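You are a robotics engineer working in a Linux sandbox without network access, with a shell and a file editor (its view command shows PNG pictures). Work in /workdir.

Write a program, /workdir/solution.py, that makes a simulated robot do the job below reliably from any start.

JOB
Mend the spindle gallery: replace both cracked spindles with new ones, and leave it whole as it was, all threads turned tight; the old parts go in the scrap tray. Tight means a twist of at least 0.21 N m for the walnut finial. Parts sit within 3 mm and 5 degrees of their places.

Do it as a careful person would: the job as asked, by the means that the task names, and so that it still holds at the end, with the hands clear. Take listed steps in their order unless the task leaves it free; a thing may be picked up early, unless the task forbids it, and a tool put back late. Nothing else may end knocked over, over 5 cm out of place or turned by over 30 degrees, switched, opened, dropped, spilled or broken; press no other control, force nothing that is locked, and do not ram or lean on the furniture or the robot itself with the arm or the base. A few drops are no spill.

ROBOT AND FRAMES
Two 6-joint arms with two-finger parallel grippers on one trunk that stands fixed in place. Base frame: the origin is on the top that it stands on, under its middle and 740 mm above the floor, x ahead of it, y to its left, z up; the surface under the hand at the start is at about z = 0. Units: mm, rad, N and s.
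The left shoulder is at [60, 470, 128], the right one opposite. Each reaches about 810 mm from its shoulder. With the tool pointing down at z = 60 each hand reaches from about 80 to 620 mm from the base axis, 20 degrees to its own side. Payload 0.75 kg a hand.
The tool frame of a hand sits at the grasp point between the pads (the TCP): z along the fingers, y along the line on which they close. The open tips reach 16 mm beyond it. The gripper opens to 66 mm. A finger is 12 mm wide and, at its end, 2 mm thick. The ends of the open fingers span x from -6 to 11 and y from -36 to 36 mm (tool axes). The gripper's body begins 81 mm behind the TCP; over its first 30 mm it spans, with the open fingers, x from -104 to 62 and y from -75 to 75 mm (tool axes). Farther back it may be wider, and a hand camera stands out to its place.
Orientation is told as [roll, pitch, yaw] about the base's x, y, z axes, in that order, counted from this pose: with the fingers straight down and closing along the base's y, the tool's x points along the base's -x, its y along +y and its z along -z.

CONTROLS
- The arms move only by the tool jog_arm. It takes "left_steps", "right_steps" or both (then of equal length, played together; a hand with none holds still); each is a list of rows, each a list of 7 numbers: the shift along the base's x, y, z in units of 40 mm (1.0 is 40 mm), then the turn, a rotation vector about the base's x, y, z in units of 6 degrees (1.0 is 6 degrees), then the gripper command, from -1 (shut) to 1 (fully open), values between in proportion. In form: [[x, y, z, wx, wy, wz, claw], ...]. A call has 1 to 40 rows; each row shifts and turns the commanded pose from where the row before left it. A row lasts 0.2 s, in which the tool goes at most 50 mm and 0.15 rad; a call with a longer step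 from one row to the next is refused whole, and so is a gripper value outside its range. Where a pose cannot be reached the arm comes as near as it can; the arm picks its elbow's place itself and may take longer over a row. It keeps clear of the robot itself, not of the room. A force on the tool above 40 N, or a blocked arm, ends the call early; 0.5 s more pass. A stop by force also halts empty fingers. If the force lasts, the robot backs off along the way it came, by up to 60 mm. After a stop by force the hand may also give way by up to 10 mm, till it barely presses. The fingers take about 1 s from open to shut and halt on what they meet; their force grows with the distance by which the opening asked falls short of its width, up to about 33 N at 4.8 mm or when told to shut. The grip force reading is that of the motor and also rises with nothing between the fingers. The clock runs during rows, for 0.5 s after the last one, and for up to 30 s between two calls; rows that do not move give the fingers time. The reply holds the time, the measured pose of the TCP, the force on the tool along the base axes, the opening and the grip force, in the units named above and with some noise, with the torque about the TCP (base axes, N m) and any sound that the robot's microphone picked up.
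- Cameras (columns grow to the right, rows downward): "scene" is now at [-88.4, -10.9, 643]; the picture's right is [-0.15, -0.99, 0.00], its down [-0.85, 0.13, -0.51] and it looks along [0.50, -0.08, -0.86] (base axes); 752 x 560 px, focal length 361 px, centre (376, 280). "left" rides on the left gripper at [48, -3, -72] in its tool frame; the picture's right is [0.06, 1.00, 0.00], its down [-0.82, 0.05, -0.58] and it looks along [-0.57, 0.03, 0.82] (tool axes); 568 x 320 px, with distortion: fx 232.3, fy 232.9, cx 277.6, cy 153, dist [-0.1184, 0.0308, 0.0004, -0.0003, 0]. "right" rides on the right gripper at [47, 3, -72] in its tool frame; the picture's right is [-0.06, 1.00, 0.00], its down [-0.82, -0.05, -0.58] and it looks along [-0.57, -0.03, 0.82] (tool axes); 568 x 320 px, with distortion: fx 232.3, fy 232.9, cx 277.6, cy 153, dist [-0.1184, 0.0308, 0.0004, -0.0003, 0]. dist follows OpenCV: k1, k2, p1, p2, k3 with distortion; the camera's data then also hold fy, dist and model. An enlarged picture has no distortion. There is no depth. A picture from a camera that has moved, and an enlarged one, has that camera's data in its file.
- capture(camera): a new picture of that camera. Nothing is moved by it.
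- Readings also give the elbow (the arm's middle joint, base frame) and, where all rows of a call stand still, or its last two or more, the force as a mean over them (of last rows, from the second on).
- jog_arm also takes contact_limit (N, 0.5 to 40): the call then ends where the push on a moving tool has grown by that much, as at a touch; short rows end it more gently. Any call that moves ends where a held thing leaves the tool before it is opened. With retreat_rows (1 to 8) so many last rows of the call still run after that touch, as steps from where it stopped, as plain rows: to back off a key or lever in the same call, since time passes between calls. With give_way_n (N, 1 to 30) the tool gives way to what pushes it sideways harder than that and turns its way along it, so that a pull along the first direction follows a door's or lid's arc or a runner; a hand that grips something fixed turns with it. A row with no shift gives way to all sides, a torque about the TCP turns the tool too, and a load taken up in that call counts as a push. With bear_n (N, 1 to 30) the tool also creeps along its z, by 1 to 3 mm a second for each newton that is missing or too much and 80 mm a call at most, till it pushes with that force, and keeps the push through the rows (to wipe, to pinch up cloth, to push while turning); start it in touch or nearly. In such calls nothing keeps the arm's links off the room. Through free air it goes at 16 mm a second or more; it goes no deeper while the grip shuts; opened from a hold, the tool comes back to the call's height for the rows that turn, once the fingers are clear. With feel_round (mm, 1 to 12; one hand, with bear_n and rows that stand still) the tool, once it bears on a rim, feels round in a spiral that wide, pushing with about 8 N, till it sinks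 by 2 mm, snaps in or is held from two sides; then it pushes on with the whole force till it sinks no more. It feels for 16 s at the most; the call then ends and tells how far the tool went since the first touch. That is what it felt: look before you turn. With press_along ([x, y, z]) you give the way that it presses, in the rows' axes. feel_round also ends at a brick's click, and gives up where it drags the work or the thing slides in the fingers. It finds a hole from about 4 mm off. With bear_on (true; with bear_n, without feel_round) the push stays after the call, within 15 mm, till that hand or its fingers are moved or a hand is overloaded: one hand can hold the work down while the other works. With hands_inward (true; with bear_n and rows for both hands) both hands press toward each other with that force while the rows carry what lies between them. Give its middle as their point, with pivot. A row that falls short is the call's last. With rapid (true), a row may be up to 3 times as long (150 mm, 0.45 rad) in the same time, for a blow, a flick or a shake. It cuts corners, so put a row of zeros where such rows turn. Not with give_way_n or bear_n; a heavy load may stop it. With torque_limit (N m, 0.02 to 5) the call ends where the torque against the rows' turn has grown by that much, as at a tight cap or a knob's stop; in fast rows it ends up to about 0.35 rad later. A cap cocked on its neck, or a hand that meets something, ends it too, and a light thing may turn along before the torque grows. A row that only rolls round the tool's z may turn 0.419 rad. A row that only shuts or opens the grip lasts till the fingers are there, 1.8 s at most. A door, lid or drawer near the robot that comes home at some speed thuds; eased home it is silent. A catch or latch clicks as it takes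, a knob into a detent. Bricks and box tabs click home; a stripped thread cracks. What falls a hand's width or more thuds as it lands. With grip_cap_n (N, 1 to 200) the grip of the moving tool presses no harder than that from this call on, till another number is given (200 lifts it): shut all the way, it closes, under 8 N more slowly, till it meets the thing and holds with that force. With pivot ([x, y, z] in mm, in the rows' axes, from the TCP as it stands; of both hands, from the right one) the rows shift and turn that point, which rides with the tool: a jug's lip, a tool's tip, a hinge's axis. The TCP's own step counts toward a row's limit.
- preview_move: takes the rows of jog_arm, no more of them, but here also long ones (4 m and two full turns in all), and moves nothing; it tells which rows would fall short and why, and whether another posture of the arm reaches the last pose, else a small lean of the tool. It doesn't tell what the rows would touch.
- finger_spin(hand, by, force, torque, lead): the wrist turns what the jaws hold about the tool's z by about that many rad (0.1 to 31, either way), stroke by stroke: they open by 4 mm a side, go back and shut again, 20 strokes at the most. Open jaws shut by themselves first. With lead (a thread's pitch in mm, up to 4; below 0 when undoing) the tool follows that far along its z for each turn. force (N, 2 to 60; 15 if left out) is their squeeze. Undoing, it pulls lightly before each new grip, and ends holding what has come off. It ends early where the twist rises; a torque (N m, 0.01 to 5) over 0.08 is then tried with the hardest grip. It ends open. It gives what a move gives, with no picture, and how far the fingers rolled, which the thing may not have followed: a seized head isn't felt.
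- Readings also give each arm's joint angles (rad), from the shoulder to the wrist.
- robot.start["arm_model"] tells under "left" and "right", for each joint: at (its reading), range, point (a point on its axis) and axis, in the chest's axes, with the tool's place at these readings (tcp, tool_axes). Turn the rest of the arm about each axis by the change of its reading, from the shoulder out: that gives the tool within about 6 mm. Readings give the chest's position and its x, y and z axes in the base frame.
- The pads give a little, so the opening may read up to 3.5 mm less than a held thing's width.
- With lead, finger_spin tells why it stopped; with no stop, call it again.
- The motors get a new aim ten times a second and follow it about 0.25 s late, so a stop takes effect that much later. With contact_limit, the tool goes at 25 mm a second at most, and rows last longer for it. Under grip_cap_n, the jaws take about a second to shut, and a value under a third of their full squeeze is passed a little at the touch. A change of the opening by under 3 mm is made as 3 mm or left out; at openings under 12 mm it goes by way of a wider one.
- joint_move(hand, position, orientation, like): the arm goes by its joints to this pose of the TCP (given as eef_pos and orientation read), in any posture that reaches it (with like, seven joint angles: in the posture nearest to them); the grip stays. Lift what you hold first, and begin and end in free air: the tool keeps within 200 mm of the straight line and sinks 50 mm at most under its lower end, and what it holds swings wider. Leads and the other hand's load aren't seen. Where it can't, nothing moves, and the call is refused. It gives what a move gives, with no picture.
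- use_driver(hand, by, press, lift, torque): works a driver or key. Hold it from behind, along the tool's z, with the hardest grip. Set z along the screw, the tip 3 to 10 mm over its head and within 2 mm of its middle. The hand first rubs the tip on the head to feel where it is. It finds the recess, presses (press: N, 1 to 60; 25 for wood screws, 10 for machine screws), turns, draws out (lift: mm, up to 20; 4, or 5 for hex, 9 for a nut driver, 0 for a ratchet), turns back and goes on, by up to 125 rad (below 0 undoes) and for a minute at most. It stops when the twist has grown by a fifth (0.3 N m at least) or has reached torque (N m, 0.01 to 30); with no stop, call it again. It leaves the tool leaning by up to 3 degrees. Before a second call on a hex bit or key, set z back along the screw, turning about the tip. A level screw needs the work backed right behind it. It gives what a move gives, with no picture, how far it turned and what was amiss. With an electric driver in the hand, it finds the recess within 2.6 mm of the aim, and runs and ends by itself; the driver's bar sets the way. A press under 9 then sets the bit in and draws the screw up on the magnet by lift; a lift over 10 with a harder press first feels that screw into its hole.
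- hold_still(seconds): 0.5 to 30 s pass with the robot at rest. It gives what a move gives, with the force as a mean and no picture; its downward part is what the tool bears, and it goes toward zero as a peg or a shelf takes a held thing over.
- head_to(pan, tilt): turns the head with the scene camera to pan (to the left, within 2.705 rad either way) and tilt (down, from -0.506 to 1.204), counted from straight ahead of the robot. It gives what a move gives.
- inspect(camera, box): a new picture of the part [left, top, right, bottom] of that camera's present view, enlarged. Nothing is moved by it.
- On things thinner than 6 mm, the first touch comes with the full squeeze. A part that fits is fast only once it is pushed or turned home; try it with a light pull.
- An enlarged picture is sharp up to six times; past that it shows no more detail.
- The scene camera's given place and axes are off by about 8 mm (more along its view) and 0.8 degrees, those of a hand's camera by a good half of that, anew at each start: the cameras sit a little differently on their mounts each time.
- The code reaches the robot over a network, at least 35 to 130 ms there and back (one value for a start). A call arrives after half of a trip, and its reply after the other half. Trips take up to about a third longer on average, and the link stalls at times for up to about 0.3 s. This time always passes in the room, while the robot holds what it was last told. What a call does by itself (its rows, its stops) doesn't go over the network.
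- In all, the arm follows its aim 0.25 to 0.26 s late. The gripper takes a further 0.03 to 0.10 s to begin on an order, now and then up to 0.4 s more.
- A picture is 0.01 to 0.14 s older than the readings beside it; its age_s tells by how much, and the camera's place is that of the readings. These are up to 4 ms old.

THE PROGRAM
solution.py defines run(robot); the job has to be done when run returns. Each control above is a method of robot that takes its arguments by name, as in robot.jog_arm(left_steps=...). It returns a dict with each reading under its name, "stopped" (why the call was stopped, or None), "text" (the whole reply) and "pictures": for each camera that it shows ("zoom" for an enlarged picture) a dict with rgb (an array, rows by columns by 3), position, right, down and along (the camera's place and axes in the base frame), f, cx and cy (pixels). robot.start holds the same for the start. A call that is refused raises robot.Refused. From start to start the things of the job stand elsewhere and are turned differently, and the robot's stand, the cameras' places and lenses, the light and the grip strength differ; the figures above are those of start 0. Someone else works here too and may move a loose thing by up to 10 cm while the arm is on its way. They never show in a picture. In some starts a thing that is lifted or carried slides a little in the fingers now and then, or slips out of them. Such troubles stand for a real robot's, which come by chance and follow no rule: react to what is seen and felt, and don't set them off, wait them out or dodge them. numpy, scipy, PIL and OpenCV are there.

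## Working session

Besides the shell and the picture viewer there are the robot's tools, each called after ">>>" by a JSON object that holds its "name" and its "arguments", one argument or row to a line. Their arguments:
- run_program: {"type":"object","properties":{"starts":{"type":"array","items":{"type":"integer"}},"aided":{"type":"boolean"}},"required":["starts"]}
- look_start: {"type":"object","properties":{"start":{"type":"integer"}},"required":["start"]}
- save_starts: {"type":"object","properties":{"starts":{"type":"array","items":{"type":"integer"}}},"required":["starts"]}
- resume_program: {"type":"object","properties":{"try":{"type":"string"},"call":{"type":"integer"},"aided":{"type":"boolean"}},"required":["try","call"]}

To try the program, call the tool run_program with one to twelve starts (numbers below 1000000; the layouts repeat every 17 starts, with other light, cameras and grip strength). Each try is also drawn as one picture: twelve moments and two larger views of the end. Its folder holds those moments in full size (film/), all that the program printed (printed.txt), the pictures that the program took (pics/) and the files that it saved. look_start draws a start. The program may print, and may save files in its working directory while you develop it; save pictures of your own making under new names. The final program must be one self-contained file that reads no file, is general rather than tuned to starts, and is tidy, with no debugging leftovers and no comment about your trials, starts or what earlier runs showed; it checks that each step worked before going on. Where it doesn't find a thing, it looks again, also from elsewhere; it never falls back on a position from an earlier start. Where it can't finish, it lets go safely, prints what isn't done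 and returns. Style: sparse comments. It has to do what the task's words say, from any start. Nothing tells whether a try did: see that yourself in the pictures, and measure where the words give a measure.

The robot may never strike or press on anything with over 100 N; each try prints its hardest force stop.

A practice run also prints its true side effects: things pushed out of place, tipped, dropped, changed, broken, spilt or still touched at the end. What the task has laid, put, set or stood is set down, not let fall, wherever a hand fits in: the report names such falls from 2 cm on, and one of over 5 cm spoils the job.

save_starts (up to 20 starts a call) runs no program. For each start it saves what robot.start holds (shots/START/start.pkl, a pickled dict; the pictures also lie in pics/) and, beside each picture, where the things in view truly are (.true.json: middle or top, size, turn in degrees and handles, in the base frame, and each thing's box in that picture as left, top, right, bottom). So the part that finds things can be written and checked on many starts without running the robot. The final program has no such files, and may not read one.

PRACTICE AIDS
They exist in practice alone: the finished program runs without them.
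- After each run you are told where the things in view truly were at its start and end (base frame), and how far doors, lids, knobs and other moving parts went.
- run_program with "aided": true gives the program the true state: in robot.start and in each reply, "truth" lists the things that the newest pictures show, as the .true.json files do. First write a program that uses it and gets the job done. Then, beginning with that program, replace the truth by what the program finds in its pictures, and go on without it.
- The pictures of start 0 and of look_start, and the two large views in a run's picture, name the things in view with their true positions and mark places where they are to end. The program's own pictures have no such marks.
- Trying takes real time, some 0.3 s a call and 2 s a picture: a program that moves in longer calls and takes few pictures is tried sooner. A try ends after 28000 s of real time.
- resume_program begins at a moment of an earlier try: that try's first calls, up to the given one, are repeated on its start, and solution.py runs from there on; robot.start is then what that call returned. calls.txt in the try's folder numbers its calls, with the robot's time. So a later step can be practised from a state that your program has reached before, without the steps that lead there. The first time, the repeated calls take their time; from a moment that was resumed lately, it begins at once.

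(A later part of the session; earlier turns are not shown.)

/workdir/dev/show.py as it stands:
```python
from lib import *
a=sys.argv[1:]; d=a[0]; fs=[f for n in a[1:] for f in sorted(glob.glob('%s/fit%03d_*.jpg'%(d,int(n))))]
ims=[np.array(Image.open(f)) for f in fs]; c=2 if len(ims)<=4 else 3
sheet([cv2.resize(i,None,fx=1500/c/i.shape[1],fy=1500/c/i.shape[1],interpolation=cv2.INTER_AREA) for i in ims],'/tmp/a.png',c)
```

>>> {"name": "run_program", "arguments": {
  "starts": [4031,4032,4036,4037,4038,4039,4041,4042,4043,4044,4045,4046]
}}

```text
start 4031: the program ran to its end; ended at 929 s after 424 calls; force stops 0; side effects: none; picture: runs/067_start4031/film.png
truly, at the start (base frame, mm): oak rail base middle [260.0, 6.0, 77.0], turned -104.0 degrees; oak spindle middle [291.0, 128.0, 78.0], turned -104.0 degrees; oak spindle middle [188.0, 293.0, 70.0], turned -64.0 degrees; oak spindle middle [270.0, 46.0, 78.0], turned -104.0 degrees; oak spindle middle [209.0, 248.0, 70.0], turned -64.0 degrees; oak spindle middle [240.0, -76.0, 78.0], turned -104.0 degrees; oak spindle middle [230.0, -117.0, 78.0], turned -104.0 degrees; oak handrail middle [260.0, 6.0, 135.0], turned -104.0 degrees; walnut finial middle [260.0, 6.0, 161.0], turned -104.0 degrees; cracked spindle middle [280.0, 87.0, 78.0], turned -104.0 degrees; cracked spindle middle [250.0, -35.0, 78.0], turned -104.0 degrees; scrap tray top [202.0, -301.0, 4.0], turned -97.0 degrees; spindle holder middle [261.0, 300.0, 11.0], turned -64.0 degrees; leaflet middle [538.0, -33.0, 133.0], turned -81.0 degrees; scrap tray middle [202.0, -301.0, 15.0], turned -97.0 degrees
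truly, at the end (base frame, mm): oak rail base middle [262.0, 28.0, 77.0], turned -108.0 degrees; oak spindle middle [301.0, 148.0, 78.0], turned -108.0 degrees; oak spindle middle [250.0, -12.0, 78.0], turned -85.0 degrees; oak spindle middle [275.0, 68.0, 78.0], turned -108.0 degrees; oak spindle middle [288.0, 108.0, 78.0], turned -74.0 degrees; oak spindle middle [237.0, -52.0, 78.0], turned -108.0 degrees; oak spindle middle [224.0, -92.0, 78.0], turned -108.0 degrees; oak handrail middle [262.0, 28.0, 135.0], turned -108.0 degrees; walnut finial middle [262.0, 28.0, 161.0], turned -77.0 degrees; cracked spindle middle [204.0, -283.0, 13.0], turned 83.0 degrees; cracked spindle middle [199.0, -317.0, 13.0], turned 84.0 degrees; scrap tray top [202.0, -301.0, 4.0], turned -97.0 degrees; walnut brace middle [333.0, 575.0, 18.0], turned -90.0 degrees; walnut brace middle [295.0, 575.0, 18.0], turned -90.0 degrees; walnut brace middle [371.0, 575.0, 18.0], turned -90.0 degrees; spindle holder middle [261.0, 300.0, 11.0], turned -64.0 degrees

start 4032: the program ran to its end; ended at 993 s after 491 calls; force stops 0; side effects: none; picture: runs/067_start4032/film.png
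truly, at the start (base frame, mm): oak rail base middle [284.0, 63.0, 77.0], turned -62.0 degrees; oak spindle middle [226.0, 174.0, 78.0], turned -62.0 degrees; oak spindle middle [134.0, 346.0, 70.0], turned -82.0 degrees; oak spindle middle [265.0, 100.0, 78.0], turned -62.0 degrees; oak spindle middle [140.0, 296.0, 70.0], turned -82.0 degrees; oak spindle middle [323.0, -12.0, 78.0], turned -62.0 degrees; oak spindle middle [343.0, -49.0, 78.0], turned -62.0 degrees; oak handrail middle [284.0, 63.0, 135.0], turned -62.0 degrees; walnut finial middle [284.0, 63.0, 161.0], turned -62.0 degrees; cracked spindle middle [245.0, 137.0, 78.0], turned -62.0 degrees; cracked spindle middle [304.0, 26.0, 78.0], turned -62.0 degrees; scrap tray top [228.0, -263.0, 4.0], turned -112.0 degrees; spindle holder middle [206.0, 330.0, 11.0], turned -82.0 degrees; scrap tray middle [228.0, -263.0, 15.0], turned -112.0 degrees; leaflet middle [525.0, -5.0, 133.0], turned -88.0 degrees
truly, at the end (base frame, mm): oak rail base middle [301.0, 86.0, 77.0], turned -67.0 degrees; oak spindle middle [253.0, 202.0, 78.0], turned -67.0 degrees; oak spindle middle [317.0, 47.0, 78.0], turned 28.0 degrees; oak spindle middle [285.0, 124.0, 78.0], turned -67.0 degrees; oak spindle middle [269.0, 163.0, 78.0], turned -84.0 degrees; oak spindle middle [333.0, 8.0, 78.0], turned -67.0 degrees; oak spindle middle [350.0, -31.0, 78.0], turned -67.0 degrees; oak handrail middle [301.0, 86.0, 135.0], turned -67.0 degrees; walnut finial middle [301.0, 86.0, 161.0], turned 92.0 degrees; cracked spindle middle [223.0, -279.0, 13.0], turned -112.0 degrees; cracked spindle middle [233.0, -248.0, 13.0], turned -112.0 degrees; scrap tray top [228.0, -263.0, 4.0], turned -112.0 degrees; spindle holder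 middle [206.0, 330.0, 11.0], turned -82.0 degrees; walnut brace middle [271.0, 625.0, 18.0], turned -90.0 degrees; walnut brace middle [233.0, 625.0, 18.0], turned -90.0 degrees; scrap tray middle [228.0, -263.0, 15.0], turned -112.0 degrees

start 4036: the program ran to its end; ended at 1062 s after 491 calls; force stops 0; side effects: none; picture: runs/067_start4036/film.png
truly, at the start (base frame, mm): oak rail base middle [375.0, 41.0, 77.0], turned -120.0 degrees; oak spindle middle [437.0, 150.0, 78.0], turned -120.0 degrees; oak spindle middle [197.0, 309.0, 70.0], turned -54.0 degrees; oak spindle middle [396.0, 77.0, 78.0], turned -120.0 degrees; oak spindle middle [227.0, 269.0, 70.0], turned -54.0 degrees; oak spindle middle [333.0, -32.0, 78.0], turned -120.0 degrees; oak spindle middle [313.0, -69.0, 78.0], turned -120.0 degrees; oak handrail middle [375.0, 41.0, 135.0], turned -120.0 degrees; walnut finial middle [375.0, 41.0, 161.0], turned -120.0 degrees; cracked spindle middle [416.0, 114.0, 78.0], turned -120.0 degrees; cracked spindle middle [354.0, 4.0, 78.0], turned -120.0 degrees; scrap tray top [291.0, -245.0, 4.0], turned 53.0 degrees; spindle holder middle [268.0, 330.0, 11.0], turned -54.0 degrees; scrap tray middle [291.0, -245.0, 15.0], turned 53.0 degrees; leaflet middle [617.0, 8.0, 133.0], turned -87.0 degrees
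truly, at the end (base frame, mm): oak rail base middle [372.0, 44.0, 77.0], turned -120.0 degrees; oak spindle middle [436.0, 153.0, 78.0], turned -120.0 degrees; oak spindle middle [351.0, 8.0, 78.0], turned -86.0 degrees; oak spindle middle [393.0, 81.0, 78.0], turned -120.0 degrees; oak spindle middle [415.0, 117.0, 78.0], turned -80.0 degrees; oak spindle middle [330.0, -28.0, 78.0], turned -120.0 degrees; oak spindle middle [309.0, -65.0, 78.0], turned -120.0 degrees; oak handrail middle [372.0, 44.0, 135.0], turned -120.0 degrees; walnut finial middle [372.0, 44.0, 161.0], turned 147.0 degrees; cracked spindle middle [305.0, -228.0, 13.0], turned 52.0 degrees; cracked spindle middle [283.0, -258.0, 13.0], turned 52.0 degrees; scrap tray top [291.0, -245.0, 4.0], turned 53.0 degrees; spindle holder middle [267.0, 330.0, 11.0], turned -54.0 degrees; walnut brace middle [333.0, 575.0, 18.0], turned -90.0 degrees; walnut brace middle [295.0, 575.0, 18.0], turned -90.0 degrees; walnut brace middle [371.0, 575.0, 18.0], turned -90.0 degrees

start 4037: the program ran to its end; ended at 969 s after 452 calls; force stops 0; side effects: none; picture: runs/067_start4037/film.png
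truly, at the start (base frame, mm): oak rail base middle [305.0, 18.0, 77.0], turned -107.0 degrees; oak spindle middle [343.0, 138.0, 78.0], turned -107.0 degrees; oak spindle middle [337.0, 360.0, 70.0], turned -122.0 degrees; oak spindle middle [318.0, 58.0, 78.0], turned -107.0 degrees; oak spindle middle [311.0, 318.0, 70.0], turned -122.0 degrees; oak spindle middle [280.0, -62.0, 78.0], turned -107.0 degrees; oak spindle middle [268.0, -102.0, 78.0], turned -107.0 degrees; oak handrail middle [305.0, 18.0, 135.0], turned -107.0 degrees; walnut finial middle [305.0, 18.0, 161.0], turned -107.0 degrees; cracked spindle middle [330.0, 98.0, 78.0], turned -107.0 degrees; cracked spindle middle [293.0, -22.0, 78.0], turned -107.0 degrees; scrap tray top [317.0, -309.0, 4.0], turned -116.0 degrees; spindle holder middle [383.0, 303.0, 11.0], turned -122.0 degrees; scrap tray middle [317.0, -309.0, 15.0], turned -116.0 degrees; leaflet middle [626.0, -55.0, 133.0], turned -89.0 degrees
truly, at the end (base frame, mm): oak rail base middle [295.0, 27.0, 77.0], turned -110.0 degrees; oak spindle middle [339.0, 145.0, 78.0], turned -110.0 degrees; oak spindle middle [280.0, -13.0, 78.0], turned -178.0 degrees; oak spindle middle [309.0, 66.0, 78.0], turned -110.0 degrees; oak spindle middle [324.0, 106.0, 78.0], turned -157.0 degrees; oak spindle middle [265.0, -52.0, 78.0], turned -110.0 degrees; oak spindle middle [251.0, -91.0, 78.0], turned -110.0 degrees; oak handrail middle [295.0, 27.0, 135.0], turned -110.0 degrees; walnut finial middle [295.0, 27.0, 161.0], turned -165.0 degrees; cracked spindle middle [327.0, -289.0, 13.0], turned 65.0 degrees; cracked spindle middle [312.0, -324.0, 13.0], turned 64.0 degrees; scrap tray top [317.0, -309.0, 4.0], turned -116.0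 degrees; scrap tray middle [317.0, -309.0, 15.0], turned -116.0 degrees; walnut brace middle [333.0, 575.0, 18.0], turned -90.0 degrees; walnut brace middle [295.0, 575.0, 18.0], turned -90.0 degrees; walnut brace middle [371.0, 575.0, 18.0], turned -90.0 degrees

start 4038: the program ran to its end; ended at 1240 s after 597 calls; force stops 0; side effects: none; picture: runs/067_start4038/film.png
truly, at the start (base frame, mm): oak rail base middle [322.0, -37.0, 77.0], turned -50.0 degrees; oak spindle middle [241.0, 59.0, 78.0], turned -50.0 degrees; oak spindle middle [242.0, 259.0, 70.0], turned -107.0 degrees; oak spindle middle [295.0, -5.0, 78.0], turned -50.0 degrees; oak spindle middle [227.0, 212.0, 70.0], turned -107.0 degrees; oak spindle middle [376.0, -102.0, 78.0], turned -50.0 degrees; oak spindle middle [402.0, -134.0, 78.0], turned -50.0 degrees; oak handrail middle [322.0, -37.0, 135.0], turned -50.0 degrees; walnut finial middle [322.0, -37.0, 161.0], turned -50.0 degrees; cracked spindle middle [268.0, 27.0, 78.0], turned -50.0 degrees; cracked spindle middle [349.0, -70.0, 78.0], turned -50.0 degrees; scrap tray top [219.0, -316.0, 4.0], turned -123.0 degrees; spindle holder middle [300.0, 216.0, 11.0], turned -107.0 degrees; scrap tray middle [219.0, -316.0, 15.0], turned -123.0 degrees; leaflet middle [612.0, -27.0, 133.0], turned -95.0 degrees; walnut brace middle [257.0, 475.0, 18.0], turned -90.0 degrees
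truly, at the end (base frame, mm): oak rail base middle [333.0, -28.0, 77.0], turned -45.0 degrees; oak spindle middle [245.0, 62.0, 78.0], turned -47.0 degrees; oak spindle middle [362.0, -57.0, 78.0], turned -81.0 degrees; oak spindle middle [304.0, 2.0, 78.0], turned -46.0 degrees; oak spindle middle [274.0, 32.0, 78.0], turned -104.0 degrees; oak spindle middle [392.0, -87.0, 78.0], turned -45.0 degrees; oak spindle middle [421.0, -117.0, 78.0], turned -44.0 degrees; oak handrail middle [333.0, -27.0, 135.0], turned -45.0 degrees; walnut finial middle [333.0, -28.0, 161.0], turned -81.0 degrees; cracked spindle middle [228.0, -303.0, 13.0], turned -123.0 degrees; cracked spindle middle [204.0, -338.0, 13.0], turned 57.0 degrees; scrap tray top [219.0, -316.0, 4.0], turned -123.0 degrees; walnut brace middle [333.0, 475.0, 18.0], turned -90.0 degrees; walnut brace middle [295.0, 475.0, 18.0], turned -90.0 degrees; walnut brace middle [371.0, 475.0, 18.0], turned -90.0 degrees; walnut brace middle [257.0, 475.0, 18.0], turned -90.0 degrees

start 4039: the program ran to its end; ended at 1009 s after 468 calls; force stops 0; side effects: none; picture: runs/067_start4039/film.png
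truly, at the start (base frame, mm): oak rail base middle [278.0, -22.0, 77.0], turned -111.0 degrees; oak spindle middle [322.0, 96.0, 78.0], turned -111.0 degrees; oak spindle middle [130.0, 240.0, 70.0], turned -76.0 degrees; oak spindle middle [293.0, 18.0, 78.0], turned -111.0 degrees; oak spindle middle [142.0, 191.0, 70.0], turned -76.0 degrees; oak spindle middle [249.0, -100.0, 78.0], turned -111.0 degrees; oak spindle middle [234.0, -140.0, 78.0], turned -111.0 degrees; oak handrail middle [278.0, -22.0, 135.0], turned -111.0 degrees; walnut finial middle [278.0, -22.0, 161.0], turned -111.0 degrees; cracked spindle middle [308.0, 57.0, 78.0], turned -111.0 degrees; cracked spindle middle [264.0, -61.0, 78.0], turned -111.0 degrees; scrap tray top [194.0, -283.0, 4.0], turned -106.0 degrees; leaflet middle [502.0, 106.0, 133.0], turned -93.0 degrees; spindle holder middle [203.0, 233.0, 11.0], turned -76.0 degrees; scrap tray middle [194.0, -283.0, 15.0], turned -106.0 degrees
truly, at the end (base frame, mm): oak rail base middle [273.0, -30.0, 77.0], turned -110.0 degrees; oak spindle middle [316.0, 89.0, 78.0], turned -110.0 degrees; oak spindle middle [302.0, 49.0, 78.0], turned -82.0 degrees; oak spindle middle [287.0, 10.0, 78.0], turned -110.0 degrees; oak spindle middle [259.0, -69.0, 78.0], turned -99.0 degrees; oak spindle middle [244.0, -109.0, 78.0], turned -110.0 degrees; oak spindle middle [230.0, -148.0, 78.0], turned -110.0 degrees; oak handrail middle [273.0, -30.0, 135.0], turned -110.0 degrees; walnut finial middle [273.0, -30.0, 161.0], turned -166.0 degrees; cracked spindle middle [201.0, -260.0, 13.0], turned 75.0 degrees; cracked spindle middle [192.0, -294.0, 13.0], turned 74.0 degrees; scrap tray top [194.0, -283.0, 4.0], turned -106.0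 degrees; walnut brace middle [295.0, 575.0, 18.0], turned -90.0 degrees; walnut brace middle [333.0, 575.0, 18.0], turned -90.0 degrees; walnut brace middle [257.0, 575.0, 18.0], turned -90.0 degrees; walnut brace middle [371.0, 575.0, 18.0], turned -90.0 degrees
TROUBLE 285 take_rail Trouble('the handrail is not where it was')

start 4041: the program ran to its end; ended at 983 s after 455 calls; force stops 0; side effects: none; picture: runs/067_start4041/film.png
truly, at the start (base frame, mm): oak rail base middle [352.0, 71.0, 77.0], turned -135.0 degrees; oak spindle middle [441.0, 160.0, 78.0], turned -135.0 degrees; oak spindle middle [186.0, 379.0, 70.0], turned -123.0 degrees; oak spindle middle [381.0, 101.0, 78.0], turned -135.0 degrees; oak spindle middle [159.0, 337.0, 70.0], turned -123.0 degrees; oak spindle middle [292.0, 12.0, 78.0], turned -135.0 degrees; oak spindle middle [263.0, -18.0, 78.0], turned -135.0 degrees; oak handrail middle [352.0, 71.0, 135.0], turned -135.0 degrees; walnut finial middle [352.0, 71.0, 161.0], turned -135.0 degrees; cracked spindle middle [411.0, 130.0, 78.0], turned -135.0 degrees; cracked spindle middle [322.0, 41.0, 78.0], turned -135.0 degrees; scrap tray top [155.0, -196.0, 4.0], turned -59.0 degrees; spindle holder middle [230.0, 320.0, 11.0], turned -123.0 degrees; walnut brace middle [333.0, 575.0, 18.0], turned -90.0 degrees; walnut brace middle [295.0, 575.0, 18.0], turned -90.0 degrees; walnut brace middle [371.0, 575.0, 18.0], turned -90.0 degrees
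truly, at the end (base frame, mm): oak rail base middle [344.0, 82.0, 77.0], turned -136.0 degrees; oak spindle middle [435.0, 168.0, 78.0], turned -137.0 degrees; oak spindle middle [313.0, 53.0, 78.0], turned -152.0 degrees; oak spindle middle [374.0, 110.0, 78.0], turned -137.0 degrees; oak spindle middle [405.0, 140.0, 78.0], turned -173.0 degrees; oak spindle middle [283.0, 24.0, 78.0], turned -136.0 degrees; oak spindle middle [253.0, -5.0, 78.0], turned -136.0 degrees; oak handrail middle [344.0, 82.0, 135.0], turned -136.0 degrees; walnut finial middle [344.0, 82.0, 161.0], turned -83.0 degrees; cracked spindle middle [153.0, -192.0, 13.0], turned 121.0 degrees; cracked spindle middle [169.0, -218.0, 13.0], turned -58.0 degrees; scrap tray top [155.0, -196.0, 4.0], turned -59.0 degrees; walnut brace middle [333.0, 575.0, 18.0], turned -90.0 degrees; walnut brace middle [295.0, 575.0, 18.0], turned -90.0 degrees; walnut brace middle [371.0, 575.0, 18.0], turned -90.0 degrees; walnut brace middle [257.0, 575.0, 18.0], turned -90.0 degrees

start 4042: the program ran to its end; ended at 923 s after 386 calls; force stops 0; side effects: none; picture: runs/067_start4042/film.png
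truly, at the start (base frame, mm): oak rail base middle [236.0, 65.0, 77.0], turned -162.0 degrees; oak spindle middle [356.0, 103.0, 78.0], turned -162.0 degrees; oak spindle middle [319.0, 358.0, 70.0], turned -107.0 degrees; oak spindle middle [276.0, 77.0, 78.0], turned -162.0 degrees; oak spindle middle [305.0, 310.0, 70.0], turned -107.0 degrees; oak spindle middle [116.0, 26.0, 78.0], turned -162.0 degrees; oak handrail middle [236.0, 65.0, 135.0], turned -162.0 degrees; walnut finial middle [236.0, 65.0, 161.0], turned -162.0 degrees; cracked spindle middle [316.0, 90.0, 78.0], turned -162.0 degrees; scrap tray top [268.0, -332.0, 4.0], turned -72.0 degrees; spindle holder middle [378.0, 314.0, 11.0], turned -107.0 degrees; scrap tray middle [268.0, -332.0, 15.0], turned -72.0 degrees; leaflet middle [536.0, 1.0, 133.0], turned -98.0 degrees; walnut brace middle [333.0, 575.0, 18.0], turned -90.0 degrees; walnut brace middle [295.0, 575.0, 18.0], turned -90.0 degrees; walnut brace middle [371.0, 575.0, 18.0], turned -90.0 degrees
truly, at the end (base frame, mm): oak rail base middle [241.0, 89.0, 77.0], turned -173.0 degrees; oak spindle middle [366.0, 104.0, 78.0], turned -173.0 degrees; oak spindle middle [318.0, 358.0, 70.0], turned -107.0 degrees; oak spindle middle [282.0, 94.0, 78.0], turned -172.0 degrees; oak spindle middle [243.0, -7.0, 9.0], turned -131.0 degrees; oak spindle middle [157.0, 79.0, 78.0], turned -174.0 degrees; oak spindle middle [116.0, 74.0, 78.0], turned -174.0 degrees; oak handrail middle [157.0, 220.0, 9.0], turned -130.0 degrees; walnut finial middle [278.0, 210.0, 17.0], turned 81.0 degrees; cracked spindle middle [264.0, -322.0, 13.0], turned 108.0 degrees; cracked spindle middle [276.0, -359.0, 13.0], turned 108.0 degrees;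 scrap tray top [268.0, -332.0, 4.0], turned -72.0 degrees; spindle holder middle [377.0, 314.0, 11.0], turned -107.0 degrees; walnut brace middle [333.0, 575.0, 18.0], turned -90.0 degrees; walnut brace middle [295.0, 575.0, 18.0], turned -90.0 degrees; walnut brace middle [371.0, 575.0, 18.0], turned -90.0 degrees
TROUBLE 243 insert Trouble('the spindle does not go all the way down')
TROUBLE 280 pass_on Trouble('the fingers closed to 0 mm at the spindle')
TROUBLE 308 pass_on Trouble('the fingers closed to 0 mm at the spindle')
TROUBLE 342 pass_on Trouble('the fingers closed to 0 mm at the spindle')
TROUBLE 352 take_stock Trouble('the spindle is not where it was')
TROUBLE 357 take_stock Trouble('the spindle is not where it was')
TROUBLE 362 take_stock Trouble('the spindle is not where it was')
TROUBLE 367 take_stock Trouble('the spindle is not where it was')
TROUBLE 372 take_stock Trouble('the spindle is not where it was')
GIVING UP ['new spindles not in the gallery', 'handrail not on the gallery', 'finial not screwed tight', 'gall

start 4043: the program ran to its end; ended at 1043 s after 486 calls; force stops 0; side effects: none; picture: runs/067_start4043/film.png
truly, at the start (base frame, mm): oak rail base middle [185.0, 26.0, 77.0], turned -61.0 degrees; oak spindle middle [124.0, 136.0, 78.0], turned -61.0 degrees; oak spindle middle [230.0, 367.0, 70.0], turned -119.0 degrees; oak spindle middle [165.0, 63.0, 78.0], turned -61.0 degrees; oak spindle middle [205.0, 324.0, 70.0], turned -119.0 degrees; oak spindle middle [226.0, -47.0, 78.0], turned -61.0 degrees; oak spindle middle [247.0, -84.0, 78.0], turned -61.0 degrees; oak handrail middle [185.0, 26.0, 135.0], turned -61.0 degrees; walnut finial middle [185.0, 26.0, 161.0], turned -61.0 degrees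; cracked spindle middle [145.0, 100.0, 78.0], turned -61.0 degrees; cracked spindle middle [206.0, -10.0, 78.0], turned -61.0 degrees; scrap tray top [303.0, -334.0, 4.0], turned -98.0 degrees; spindle holder middle [278.0, 312.0, 11.0], turned -119.0 degrees; leaflet middle [560.0, -13.0, 133.0], turned -79.0 degrees; scrap tray middle [303.0, -334.0, 15.0], turned -98.0 degrees
truly, at the end (base frame, mm): oak rail base middle [188.0, 37.0, 77.0], turned -63.0 degrees; oak spindle middle [131.0, 149.0, 78.0], turned -63.0 degrees; oak spindle middle [149.0, 112.0, 78.0], turned 74.0 degrees; oak spindle middle [169.0, 74.0, 78.0], turned -63.0 degrees; oak spindle middle [206.0, -1.0, 78.0], turned -126.0 degrees; oak spindle middle [226.0, -38.0, 78.0], turned -63.0 degrees; oak spindle middle [244.0, -76.0, 78.0], turned -63.0 degrees; oak handrail middle [187.0, 37.0, 135.0], turned -63.0 degrees; walnut finial middle [188.0, 37.0, 161.0], turned 168.0 degrees; cracked spindle middle [299.0, -353.0, 13.0], turned -98.0 degrees; cracked spindle middle [304.0, -321.0, 13.0], turned -98.0 degrees; scrap tray top [303.0, -334.0, 4.0], turned -98.0 degrees; scrap tray middle [303.0, -334.0, 15.0], turned -98.0 degrees; spindle holder middle [278.0, 312.0, 11.0], turned -119.0 degrees; walnut brace middle [333.0, 575.0, 18.0], turned -90.0 degrees; walnut brace middle [295.0, 575.0, 18.0], turned -90.0 degrees

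start 4044: the program ran to its end; ended at 1474 s after 762 calls; force stops 0; side effects: none; picture: runs/067_start4044/film.png
truly, at the start (base frame, mm): oak rail base middle [418.0, 9.0, 77.0], turned -71.0 degrees; oak spindle middle [377.0, 128.0, 78.0], turned -71.0 degrees; oak spindle middle [186.0, 267.0, 70.0], turned -62.0 degrees; oak spindle middle [404.0, 49.0, 78.0], turned -71.0 degrees; oak spindle middle [209.0, 222.0, 70.0], turned -62.0 degrees; oak spindle middle [445.0, -70.0, 78.0], turned -71.0 degrees; oak spindle middle [459.0, -110.0, 78.0], turned -71.0 degrees; oak handrail middle [418.0, 9.0, 135.0], turned -71.0 degrees; walnut finial middle [418.0, 9.0, 161.0], turned -71.0 degrees; cracked spindle middle [391.0, 89.0, 78.0], turned -71.0 degrees; cracked spindle middle [431.0, -30.0, 78.0], turned -71.0 degrees; scrap tray top [348.0, -312.0, 4.0], turned -76.0 degrees; spindle holder middle [259.0, 276.0, 11.0], turned -62.0 degrees; scrap tray middle [348.0, -312.0, 15.0], turned -76.0 degrees; leaflet middle [632.0, 58.0, 133.0], turned -89.0 degrees
truly, at the end (base frame, mm): oak rail base middle [406.0, 26.0, 77.0], turned -72.0 degrees; oak spindle middle [368.0, 146.0, 78.0], turned -73.0 degrees; oak spindle middle [381.0, 106.0, 78.0], turned -69.0 degrees; oak spindle middle [394.0, 66.0, 78.0], turned -72.0 degrees; oak spindle middle [419.0, -14.0, 78.0], turned -76.0 degrees; oak spindle middle [432.0, -54.0, 78.0], turned -72.0 degrees; oak spindle middle [445.0, -94.0, 78.0], turned -72.0 degrees; oak handrail middle [406.0, 26.0, 135.0], turned -72.0 degrees; walnut finial middle [406.0, 26.0, 161.0], turned 55.0 degrees; cracked spindle middle [343.0, -297.0, 13.0], turned 105.0 degrees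; cracked spindle middle [354.0, -339.0, 13.0], turned 104.0 degrees; scrap tray top [348.0, -312.0, 4.0], turned -76.0 degrees; walnut brace middle [333.0, 575.0, 18.0], turned -90.0 degrees; walnut brace middle [295.0, 575.0, 18.0], turned -90.0 degrees; scrap tray middle [348.0, -312.0, 15.0], turned -76.0 degrees; walnut brace middle [371.0, 575.0, 18.0], turned -90.0 degrees

start 4045: the program ran to its end; ended at 1035 s after 487 calls; force stops 0; side effects: none; picture: runs/067_start4045/film.png
truly, at the start (base frame, mm): oak rail base middle [198.0, 6.0, 77.0], turned -62.0 degrees; oak spindle middle [138.0, 117.0, 78.0], turned -62.0 degrees; oak spindle middle [248.0, 274.0, 70.0], turned -98.0 degrees; oak spindle middle [178.0, 43.0, 78.0], turned -62.0 degrees; oak spindle middle [241.0, 225.0, 70.0], turned -98.0 degrees; oak spindle middle [237.0, -68.0, 78.0], turned -62.0 degrees; oak spindle middle [257.0, -105.0, 78.0], turned -62.0 degrees; oak handrail middle [198.0, 6.0, 135.0], turned -62.0 degrees; walnut finial middle [198.0, 6.0, 161.0], turned -62.0 degrees; cracked spindle middle [158.0, 80.0, 78.0], turned -62.0 degrees; cracked spindle middle [218.0, -31.0, 78.0], turned -62.0 degrees; scrap tray top [221.0, -312.0, 4.0], turned -113.0 degrees; spindle holder middle [313.0, 240.0, 11.0], turned -98.0 degrees; leaflet middle [579.0, -8.0, 133.0], turned -88.0 degrees; scrap tray middle [221.0, -312.0, 15.0], turned -113.0 degrees
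truly, at the end (base frame, mm): oak rail base middle [198.0, 28.0, 77.0], turned -64.0 degrees; oak spindle middle [143.0, 141.0, 78.0], turned -65.0 degrees; oak spindle middle [217.0, -10.0, 78.0], turned -166.0 degrees; oak spindle middle [180.0, 66.0, 78.0], turned -65.0 degrees; oak spindle middle [161.0, 103.0, 78.0], turned 86.0 degrees; oak spindle middle [236.0, -48.0, 78.0], turned -64.0 degrees; oak spindle middle [254.0, -85.0, 78.0], turned -64.0 degrees; oak handrail middle [198.0, 28.0, 135.0], turned -64.0 degrees; walnut finial middle [198.0, 28.0, 161.0], turned -3.0 degrees; cracked spindle middle [215.0, -326.0, 13.0], turned -113.0 degrees; cracked spindle middle [232.0, -286.0, 13.0], turned -113.0 degrees; scrap tray top [221.0, -312.0, 4.0], turned -113.0 degrees; walnut brace middle [333.0, 575.0, 18.0], turned -90.0 degrees; walnut brace middle [295.0, 575.0, 18.0], turned -90.0 degrees; walnut brace middle [371.0, 575.0, 18.0], turned -90.0 degrees; walnut brace middle [257.0, 575.0, 18.0], turned -90.0 degrees

start 4046: the program ran to its end; ended at 1019 s after 477 calls; force stops 0; side effects: none; picture: runs/067_start4046/film.png
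truly, at the start (base frame, mm): oak rail base middle [258.0, -34.0, 77.0], turned -51.0 degrees; oak spindle middle [178.0, 64.0, 78.0], turned -51.0 degrees; oak spindle middle [205.0, 232.0, 70.0], turned -90.0 degrees; oak spindle middle [231.0, -1.0, 78.0], turned -51.0 degrees; oak spindle middle [205.0, 182.0, 70.0], turned -90.0 degrees; oak spindle middle [311.0, -99.0, 78.0], turned -51.0 degrees; oak spindle middle [337.0, -132.0, 78.0], turned -51.0 degrees; oak handrail middle [258.0, -34.0, 135.0], turned -51.0 degrees; walnut finial middle [258.0, -34.0, 161.0], turned -51.0 degrees; cracked spindle middle [205.0, 31.0, 78.0], turned -51.0 degrees; cracked spindle middle [284.0, -66.0, 78.0], turned -51.0 degrees; scrap tray top [319.0, -339.0, 4.0], turned -102.0 degrees; spindle holder middle [274.0, 207.0, 11.0], turned -90.0 degrees; leaflet middle [571.0, 58.0, 133.0], turned -106.0 degrees; scrap tray middle [319.0, -339.0, 15.0], turned -102.0 degrees
truly, at the end (base frame, mm): oak rail base middle [252.0, -47.0, 77.0], turned -54.0 degrees; oak spindle middle [178.0, 55.0, 78.0], turned -54.0 degrees; oak spindle middle [276.0, -81.0, 78.0], turned -82.0 degrees; oak spindle middle [227.0, -13.0, 78.0], turned -54.0 degrees; oak spindle middle [203.0, 21.0, 78.0], turned -98.0 degrees; oak spindle middle [301.0, -115.0, 78.0], turned -54.0 degrees; oak spindle middle [326.0, -149.0, 78.0], turned -54.0 degrees; oak handrail middle [252.0, -47.0, 135.0], turned -54.0 degrees; walnut finial middle [252.0, -47.0, 161.0], turned -52.0 degrees; cracked spindle middle [324.0, -318.0, 13.0], turned -101.0 degrees; cracked spindle middle [317.0, -350.0, 13.0], turned -101.0 degrees; scrap tray top [319.0, -339.0, 4.0], turned -102.0 degrees;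 scrap tray middle [319.0, -339.0, 15.0], turned -102.0 degrees; walnut brace middle [333.0, 575.0, 18.0], turned -90.0 degrees; walnut brace middle [295.0, 575.0, 18.0], turned -90.0 degrees; walnut brace middle [371.0, 575.0, 18.0], turned -90.0 degrees
```

```bash
cd /workdir; awk '/STEP take_spare/{f=1} f' runs/067_start4042/log.txt | grep -v "^  File\|^    [a-z~^]\|^Traceback\|CHECKPOINT\|^$\|^<run" | cut -c1-220 | head -150
```

```text
STEP take_spare 199
  fit 58 ['left '] holder 117/0.97 spindle 127/0.82 z 0.9
   agree 0 spin 56/0.77
  fit 59 ['left '] holder 118/1.00 spindle 187/0.89 z 0.6
   agree 0 spin 90/0.86
  fit 60 ['left '] holder 111/0.97 spindle 227/0.89 z 0.4
   agree 0 spin 105/0.83
   miss [ 0.58 -0.88  0.4 ] [ 0.19 -0.07 -0.7 ]
STEP insert 212
  fit 61 ['left '] gallery 119/0.92 spindle 154/0.73 z 0.9
   agree 0 gall 119/0.92 spin 58/0.68
  fit 62 ['left ', 'left z', 'scenez'] gallery 466/0.71 spindle 593/0.75 z 2.4
   agree 0 gall 466/0.71 spin 131/0.52
  fit 63 ['left ', 'left z', 'scenez'] gallery 519/0.76 spindle 486/0.74 z 0.9
   agree 0 gall 519/0.76 spin 133/0.53
  fit 64 ['left ', 'left z', 'scenez'] gallery 565/0.83 spindle 507/0.80 z 2.1
   agree 0 gall 565/0.83 spin 177/0.70
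   lower spindle 10.0 0 [-0.31  0.47 12.18] [2.58 2.03 4.63] tilt 1.3
  fit 65 ['left ', 'left z', 'scenez'] gallery 502/0.80 spindle 528/0.79 z 2.2
   agree 0 gall 502/0.80 spin 158/0.59
   home spindle [ 2.35 -0.48  4.43] 1.0823616440590045
  fit 66 ['left ', 'left z', 'scenez'] gallery 436/0.74 spindle 597/0.80 z 2.5
   agree 0 gall 436/0.74 spin 179/0.62
   home spindle [ 2.11 -1.09  4.58] 0.9584024531998218
  fit 67 ['left ', 'left z', 'scenez'] gallery 497/0.82 spindle 583/0.76 z 1.8
   agree 0 gall 497/0.82 spin 171/0.57
   home spindle [ 1.4  -1.79  4.58] 1.0358132861084808
Trouble: the spindle does not go all the way down
TROUBLE 243 insert Trouble('the spindle does not go all the way down')
STEP take_stock 243
  fit 68 ['scene'] gallery 154/0.96 spindle 203/0.87 z 0.0
  fit 69 ['scene'] holder 134/1.00 spindle 57/0.95 z 0.2
  fit 70 ['scene'] scrap t 86/0.93 spindle 120/0.97 z 0.4
  fit 71 ['scene'] leaflet 233/0.99 z 0.2
  fit 72 ['scenez'] handrai 263/0.77 z 0.2
  fit 73 ['scenez'] handrai 341/0.99 z 0.7
  fit 74 ['scenez'] handrai 341/0.99 z 0.0
     guess handrail [159.77 220.14  -0.  ] 341 0.99 343
  fit 75 ['scenez'] handrai 341/0.99 z 0.8
  fit 76 ['scenez'] handrai 341/0.99 z 0.1
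     guess handrail [159.77 220.14  -0.  ] 341 0.99 343
  fit 77 ['scenez'] handrai 332/0.76 z 1.4
  fit 78 ['scenez'] handrai 327/0.75 z 0.5
     guess handrail [159.77 220.14  -0.  ] 327 0.75 343
  fit 79 ['scenez'] handrai 37/0.12 z 0.7
  fit 80 ['scenez'] handrai 34/0.16 z 2.8
  fit 81 ['scenez'] handrai 35/0.26 z 1.2
  fit 82 ['scenez'] handrai 44/0.11 z 2.9
  fit 83 ['scenez'] handrai 26/0.11 z 1.7
  fit 84 ['scenez'] handrai 10/0.08 z 1.7
  fit 85 ['scenez'] handrai 44/0.17 z 3.1
   located handrail [159.77 220.14  -0.  ] [159.51 217.82   3.3 ] 50 50
  fit 86 ['left z', 'scenez'] handrai 376/0.95 z 0.5
  fit 87 ['left z', 'scenez'] handrai 377/0.95 z 0.3
     guess handrail [159.51 217.82   3.3 ] 377 0.95 434
  fit 88 ['left z', 'scenez'] handrai 173/0.42 z 1.8
  fit 89 ['left z', 'scenez'] handrai 377/0.76 z 0.5
  fit 90 ['left z', 'scenez'] handrai 379/0.77 z 0.3
     guess handrail [159.51 217.82   3.3 ] 379 0.77 434
  fit 91 ['left z', 'scenez'] handrai 167/0.36 z 2.0
  fit 92 ['scenez'] finial 82/1.00 z 0.2
  fit 93 ['left ', 'scenez'] spindle 257/0.97 z 2.0
   agree 0 spin 257/0.97 spin 257/0.97
STEP pass_on 254
   meet [249.86 -23.24 253.76] [-0.   -0.75 -0.66] [-0.    0.75 -0.66] [ 7.24 -1.94 56.5 ] [-0.97  0.26 -0.  ]
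  fit 94 ['left ', 'scenez'] spindle 289/0.96 z 0.8
   agree 0 spin 289/0.96 spin 289/0.96
  fit 95 ['right'] spindle 74/0.94 z 1.1
   agree 0 spin 74/0.94
  fit 96 ['right'] spindle 101/0.88 z 1.0
   agree 0 spin 101/0.88
  fit 97 ['right'] spindle 143/0.96 z 1.4
   agree 0 spin 143/0.96
   miss [-1.05  0.78  0.02] [-1.05  0.78  0.02]
STEP pass_on 268
   meet [249.35 -58.49 224.96] [-0.    0.71 -0.71] [-0.   -0.71 -0.71] [  2.41  -0.65 104.  ] [ 0.  0. -1.]
  fit 98 ['right', 'scenez'] spindle 385/0.93 z 4.1
   agree 0 spin 385/0.93 spin 385/0.93
  fit 99 ['left '] spindle 14/0.48 z 0.3
  fit 100 ['left '] spindle 18/0.53 z 1.9
  fit 101 ['left '] spindle 5/0.25 z 1.4
  fit 102 ['left '] spindle 20/0.59 z 1.9
  fit 103 ['left '] spindle 3/0.20 z 1.1
  fit 104 ['left '] spindle 17/0.53 z 1.9
   agree 4 spin 20/0.59
  fit 105 ['left '] spindle 6/0.40 z 1.2
  fit 106 ['left '] spindle 6/0.43 z 1.2
  fit 107 ['left '] spindle 6/0.43 z 1.3
  fit 108 ['left '] spindle 4/0.27 z 1.2
  fit 109 ['left '] spindle 22/0.59 z 3.0
   agree 9 spin 22/0.59
  fit 110 ['left '] spindle 18/0.37 z 1.0
  fit 111 ['left '] spindle 35/0.78 z 3.3
  fit 112 ['left '] spindle 44/0.67 z 3.1
  fit 113 ['left '] spindle 30/0.47 z 2.4
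  fit 114 ['left '] spindle 46/0.72 z 3.1
  fit 115 ['left '] spindle 16/0.52 z 2.5
   agree 4 spin 46/0.72
  fit 116 ['left '] spindle 36/0.86 z 0.5
   agree 0 spin 36/0.86
   miss [-0.59 -0.98 -0.31] [-0.59 -0.98 -0.31]
Trouble: the fingers closed to 0 mm at the spindle
TROUBLE 280 pass_on Trouble('the fingers closed to 0 mm at the spindle')
STEP take_stock 280
  fit 117 ['scene'] gallery 156/0.97 spindle 204/0.87 z 0.0
  fit 118 ['scene'] holder 133/0.99 spindle 58/0.97 z 0.0
  fit 119 ['scene'] scrap t 87/0.95 spindle 118/0.95 z 0.2
  fit 120 ['scene'] leaflet 233/0.99 z 0.0
  fit 121 ['scenez'] handrai 341/0.99 z 0.4
  fit 122 ['scenez'] finial 84/1.00 z 0.0
  fit 123 ['right', 'scenez'] spindle 417/0.97 z 1.8
   agree 0 spin 417/0.97 spin 417/0.97
STEP pass_on 289
   meet [249.98   1.93 224.63] [-0.    0.71 -0.7 ] [-0.   -0.71 -0.7 ] [  2.41  -0.65 104.  ] [ 0.  0. -1.]
  fit 124 ['right', 'scenez'] spindle 397/0.91 z 0.5
   agree 0 spin 397/0.91 spin 397/0.91
  fit 125 ['left '] spindle 19/0.51 z 0.3
  fit 126 ['left '] spindle 7/0.30 z 1.0
  fit 127 ['left '] spindle 25/0.83 z 2.2
  fit 128 ['left '] spindle 12/0.57 z 1.9
  fit 129 ['left '] spindle 2/0.11 z 1.0
  fit 130 ['left '] spindle 2/0.07 z 0.9
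   agree 4 spin 25/0.83
  fit 131 ['left '] spindle 12/0.31 z 0.5
  fit 132 ['left '] spindle 33/0.61 z 2.6
  fit 133 ['left '] spindle 19/0.63 z 2.7
  fit 134 ['left '] spindle 14/0.56 z 2.6
  fit 135 ['left '] spindle 31/0.70 z 2.6
  fit 136 ['left '] spindle 43/0.86 z 2.6
   agree 4 spin 43/0.86
  fit 137 ['left '] spindle 12/0.36 z 1.0
  fit 138 ['left '] spindle 27/0.66 z 2.4
  fit 139 ['left '] spindle 23/0.59 z 2.3
  fit 140 ['left '] spindle 23/0.59 z 2.4
  fit 141 ['left '] spindle 17/0.52 z 2.2
  fit 142 ['left '] spindle 24/0.60 z 2.4
   agree 4 spin 27/0.66
   miss [0.49 0.71 9.32] [-0.76 -0.03 -0.06]
  fit 143 ['left '] spindle 23/0.52 z 1.1
   agree 0 spin 23/0.52
  fit 144 ['left '] spindle 29/0.52 z 1.9
  fit 145 ['left '] spindle 31/0.54 z 1.9
  fit 146 ['left '] spindle 35/0.66 z 2.0
  fit 147 ['left '] spindle 26/0.51 z 2.7
  fit 148 ['left '] spindle 28/0.50 z 2.1
   agree 4 spin 35/0.66
   miss [-2.21  2.77 10.97] [-0.92  0.86 -0.91]
  fit 149 ['left '] spindle 10/0.34 z 0.4
  fit 150 ['left '] spindle 11/0.34 z 0.3
  fit 151 ['left '] spindle 14/0.45 z 0.7
```

```bash
cd /workdir; grep "STEP\|TROUBLE" runs/067_start4044/log.txt | tr '\n' ';'; echo; grep "STEP\|TROUBLE" runs/067_start4038/log.txt | tr '\n' ';'; echo; grep "lower\|home" runs/067_start4044/log.txt runs/067_start4038/log.txt | cut -c1-160
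```

```text
STEP take_stock 0;STEP survey 5;STEP calibrate 7;STEP bring_within_reach 14;STEP unscrew 34;STEP set_finial_aside 119;STEP take_rail 131;STEP put_aside 141;STEP find_cracked 158;STEP pull 160;STEP pass_on 170;STEP scrap 187;STEP pull 196;STEP pass_on 210;STEP scrap 225;STEP take_spare 234;STEP insert 246;STEP take_spare 278;STEP insert 289;STEP take_rail 500;STEP seat_rail 511;STEP pick_up 603;STEP start_thread 617;STEP screw_down 638;STEP put_back 742;STEP check_result 760;
STEP take_stock 0;STEP survey 5;STEP calibrate 7;STEP unscrew 14;STEP set_finial_aside 103;STEP take_rail 117;STEP put_aside 129;STEP find_cracked 144;STEP pull 146;STEP pass_on 160;STEP scrap 174;STEP pull 183;STEP pass_on 196;STEP scrap 211;STEP take_spare 220;STEP insert 232;STEP take_spare 273;STEP insert 284;STEP take_rail 330;STEP seat_rail 344;STEP pick_up 400;STEP start_thread 414;STEP screw_down 500;STEP check_result 594;
runs/067_start4044/log.txt:   lower spindle 10.0 0 [ 0.06  0.09 12.58] [-0.08  0.29  5.94] tilt 0.5
runs/067_start4044/log.txt:   home spindle [0.19 0.06 0.15] 0.5631437075168243
runs/067_start4044/log.txt:   lower spindle 10.0 0 [ 2.22 -2.49 17.06] [ 3.83 -2.97 12.72] tilt 1.0
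runs/067_start4044/log.txt:   lower spindle 10.0 1 [-0.34 -0.67 15.86] [ 0.18 -1.77 10.55] tilt 1.3
runs/067_start4044/log.txt:   lower spindle 10.0 2 [ 0.41 -0.9  16.83] [ 0.83 -2.   10.23] tilt 1.0
runs/067_start4044/log.txt:   lower spindle 10.0 3 [-0.03 -0.24 17.63] [-0.37 -0.3   8.3 ] tilt 1.1
runs/067_start4044/log.txt:   lower spindle 10.0 4 [ 0.61  1.69 17.38] [ 1.15  1.27 12.47] tilt 1.4
runs/067_start4044/log.txt:   lower spindle 10.0 5 [-1.42  2.   16.4 ] [-0.5   0.06  6.09] tilt 1.1
runs/067_start4044/log.txt:   home spindle [ 0.34 -0.02  3.24] 1.5982057775112686
runs/067_start4044/log.txt:   home spindle [-0.17 -0.48  0.31] 0.07898257626499515
runs/067_start4044/log.txt:   lower handrail 28.0 0 [ 0.18  0.3  31.47] [ 1.11 -0.89 28.01] tilt 0.7
runs/067_start4044/log.txt:   lower handrail 28.0 1 [-0.87  0.84 31.22] [ 0.1  -0.45 23.74] tilt 0.3
runs/067_start4044/log.txt:   lower handrail 10.0 0 [ 0.65 -0.45 14.36] [-0.66  0.29  5.19] tilt 0.4
runs/067_start4044/log.txt:   home handrail [ 0.4  -0.31  0.54] 0.2827372754720032
runs/067_start4044/log.txt:   lower finial 10.0 0 [ 0.47 -0.18 12.92] [-0.44  0.45  6.35] tilt 2.6
runs/067_start4038/log.txt:   lower spindle 10.0 0 [-0.   -0.95 12.52] [-0.14  0.25  0.7 ] tilt 0.4
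runs/067_start4038/log.txt:   home spindle [0.06 0.06 0.11] 0.1280601478030691
runs/067_start4038/log.txt:   lower spindle 10.0 0 [ 1.25 -0.28 15.58] [0.07 0.36 3.93] tilt 0.1
runs/067_start4038/log.txt:   home spindle [-0.25 -0.39  0.34] 0.4564588426784988
runs/067_start4038/log.txt:   lower handrail 28.0 0 [-0.36 -0.44 31.65] [-0.5  -0.63 21.64] tilt 0.1
runs/067_start4038/log.txt:   lower handrail 10.0 0 [ 0.6  -0.27 12.7 ] [-0.25 -0.85  3.51] tilt 0.3
runs/067_start4038/log.txt:   home handrail [0.11 0.3  0.26] 0.37077733571164206
runs/067_start4038/log.txt:   lower finial 10.0 0 [-0.01 -0.45 12.26] [ 3.65 -3.03  8.72] tilt 1.5
runs/067_start4038/log.txt:   lower finial 10.0 1 [-2.4   1.23 12.28] [ 1.64 -0.65  8.65] tilt 1.7
runs/067_start4038/log.txt:   lower finial 10.0 2 [-3.57  3.43 13.16] [ 4.14 -4.11  9.19] tilt 4.0
runs/067_start4038/log.txt:   lower finial 10.0 3 [-5.79  4.88 11.57] [-0.23  0.12 -0.26] tilt 4.0
```

```bash
cd /workdir; python3 dev/show.py runs/067_start4042 63 64 66
```

```text
(no output)
```

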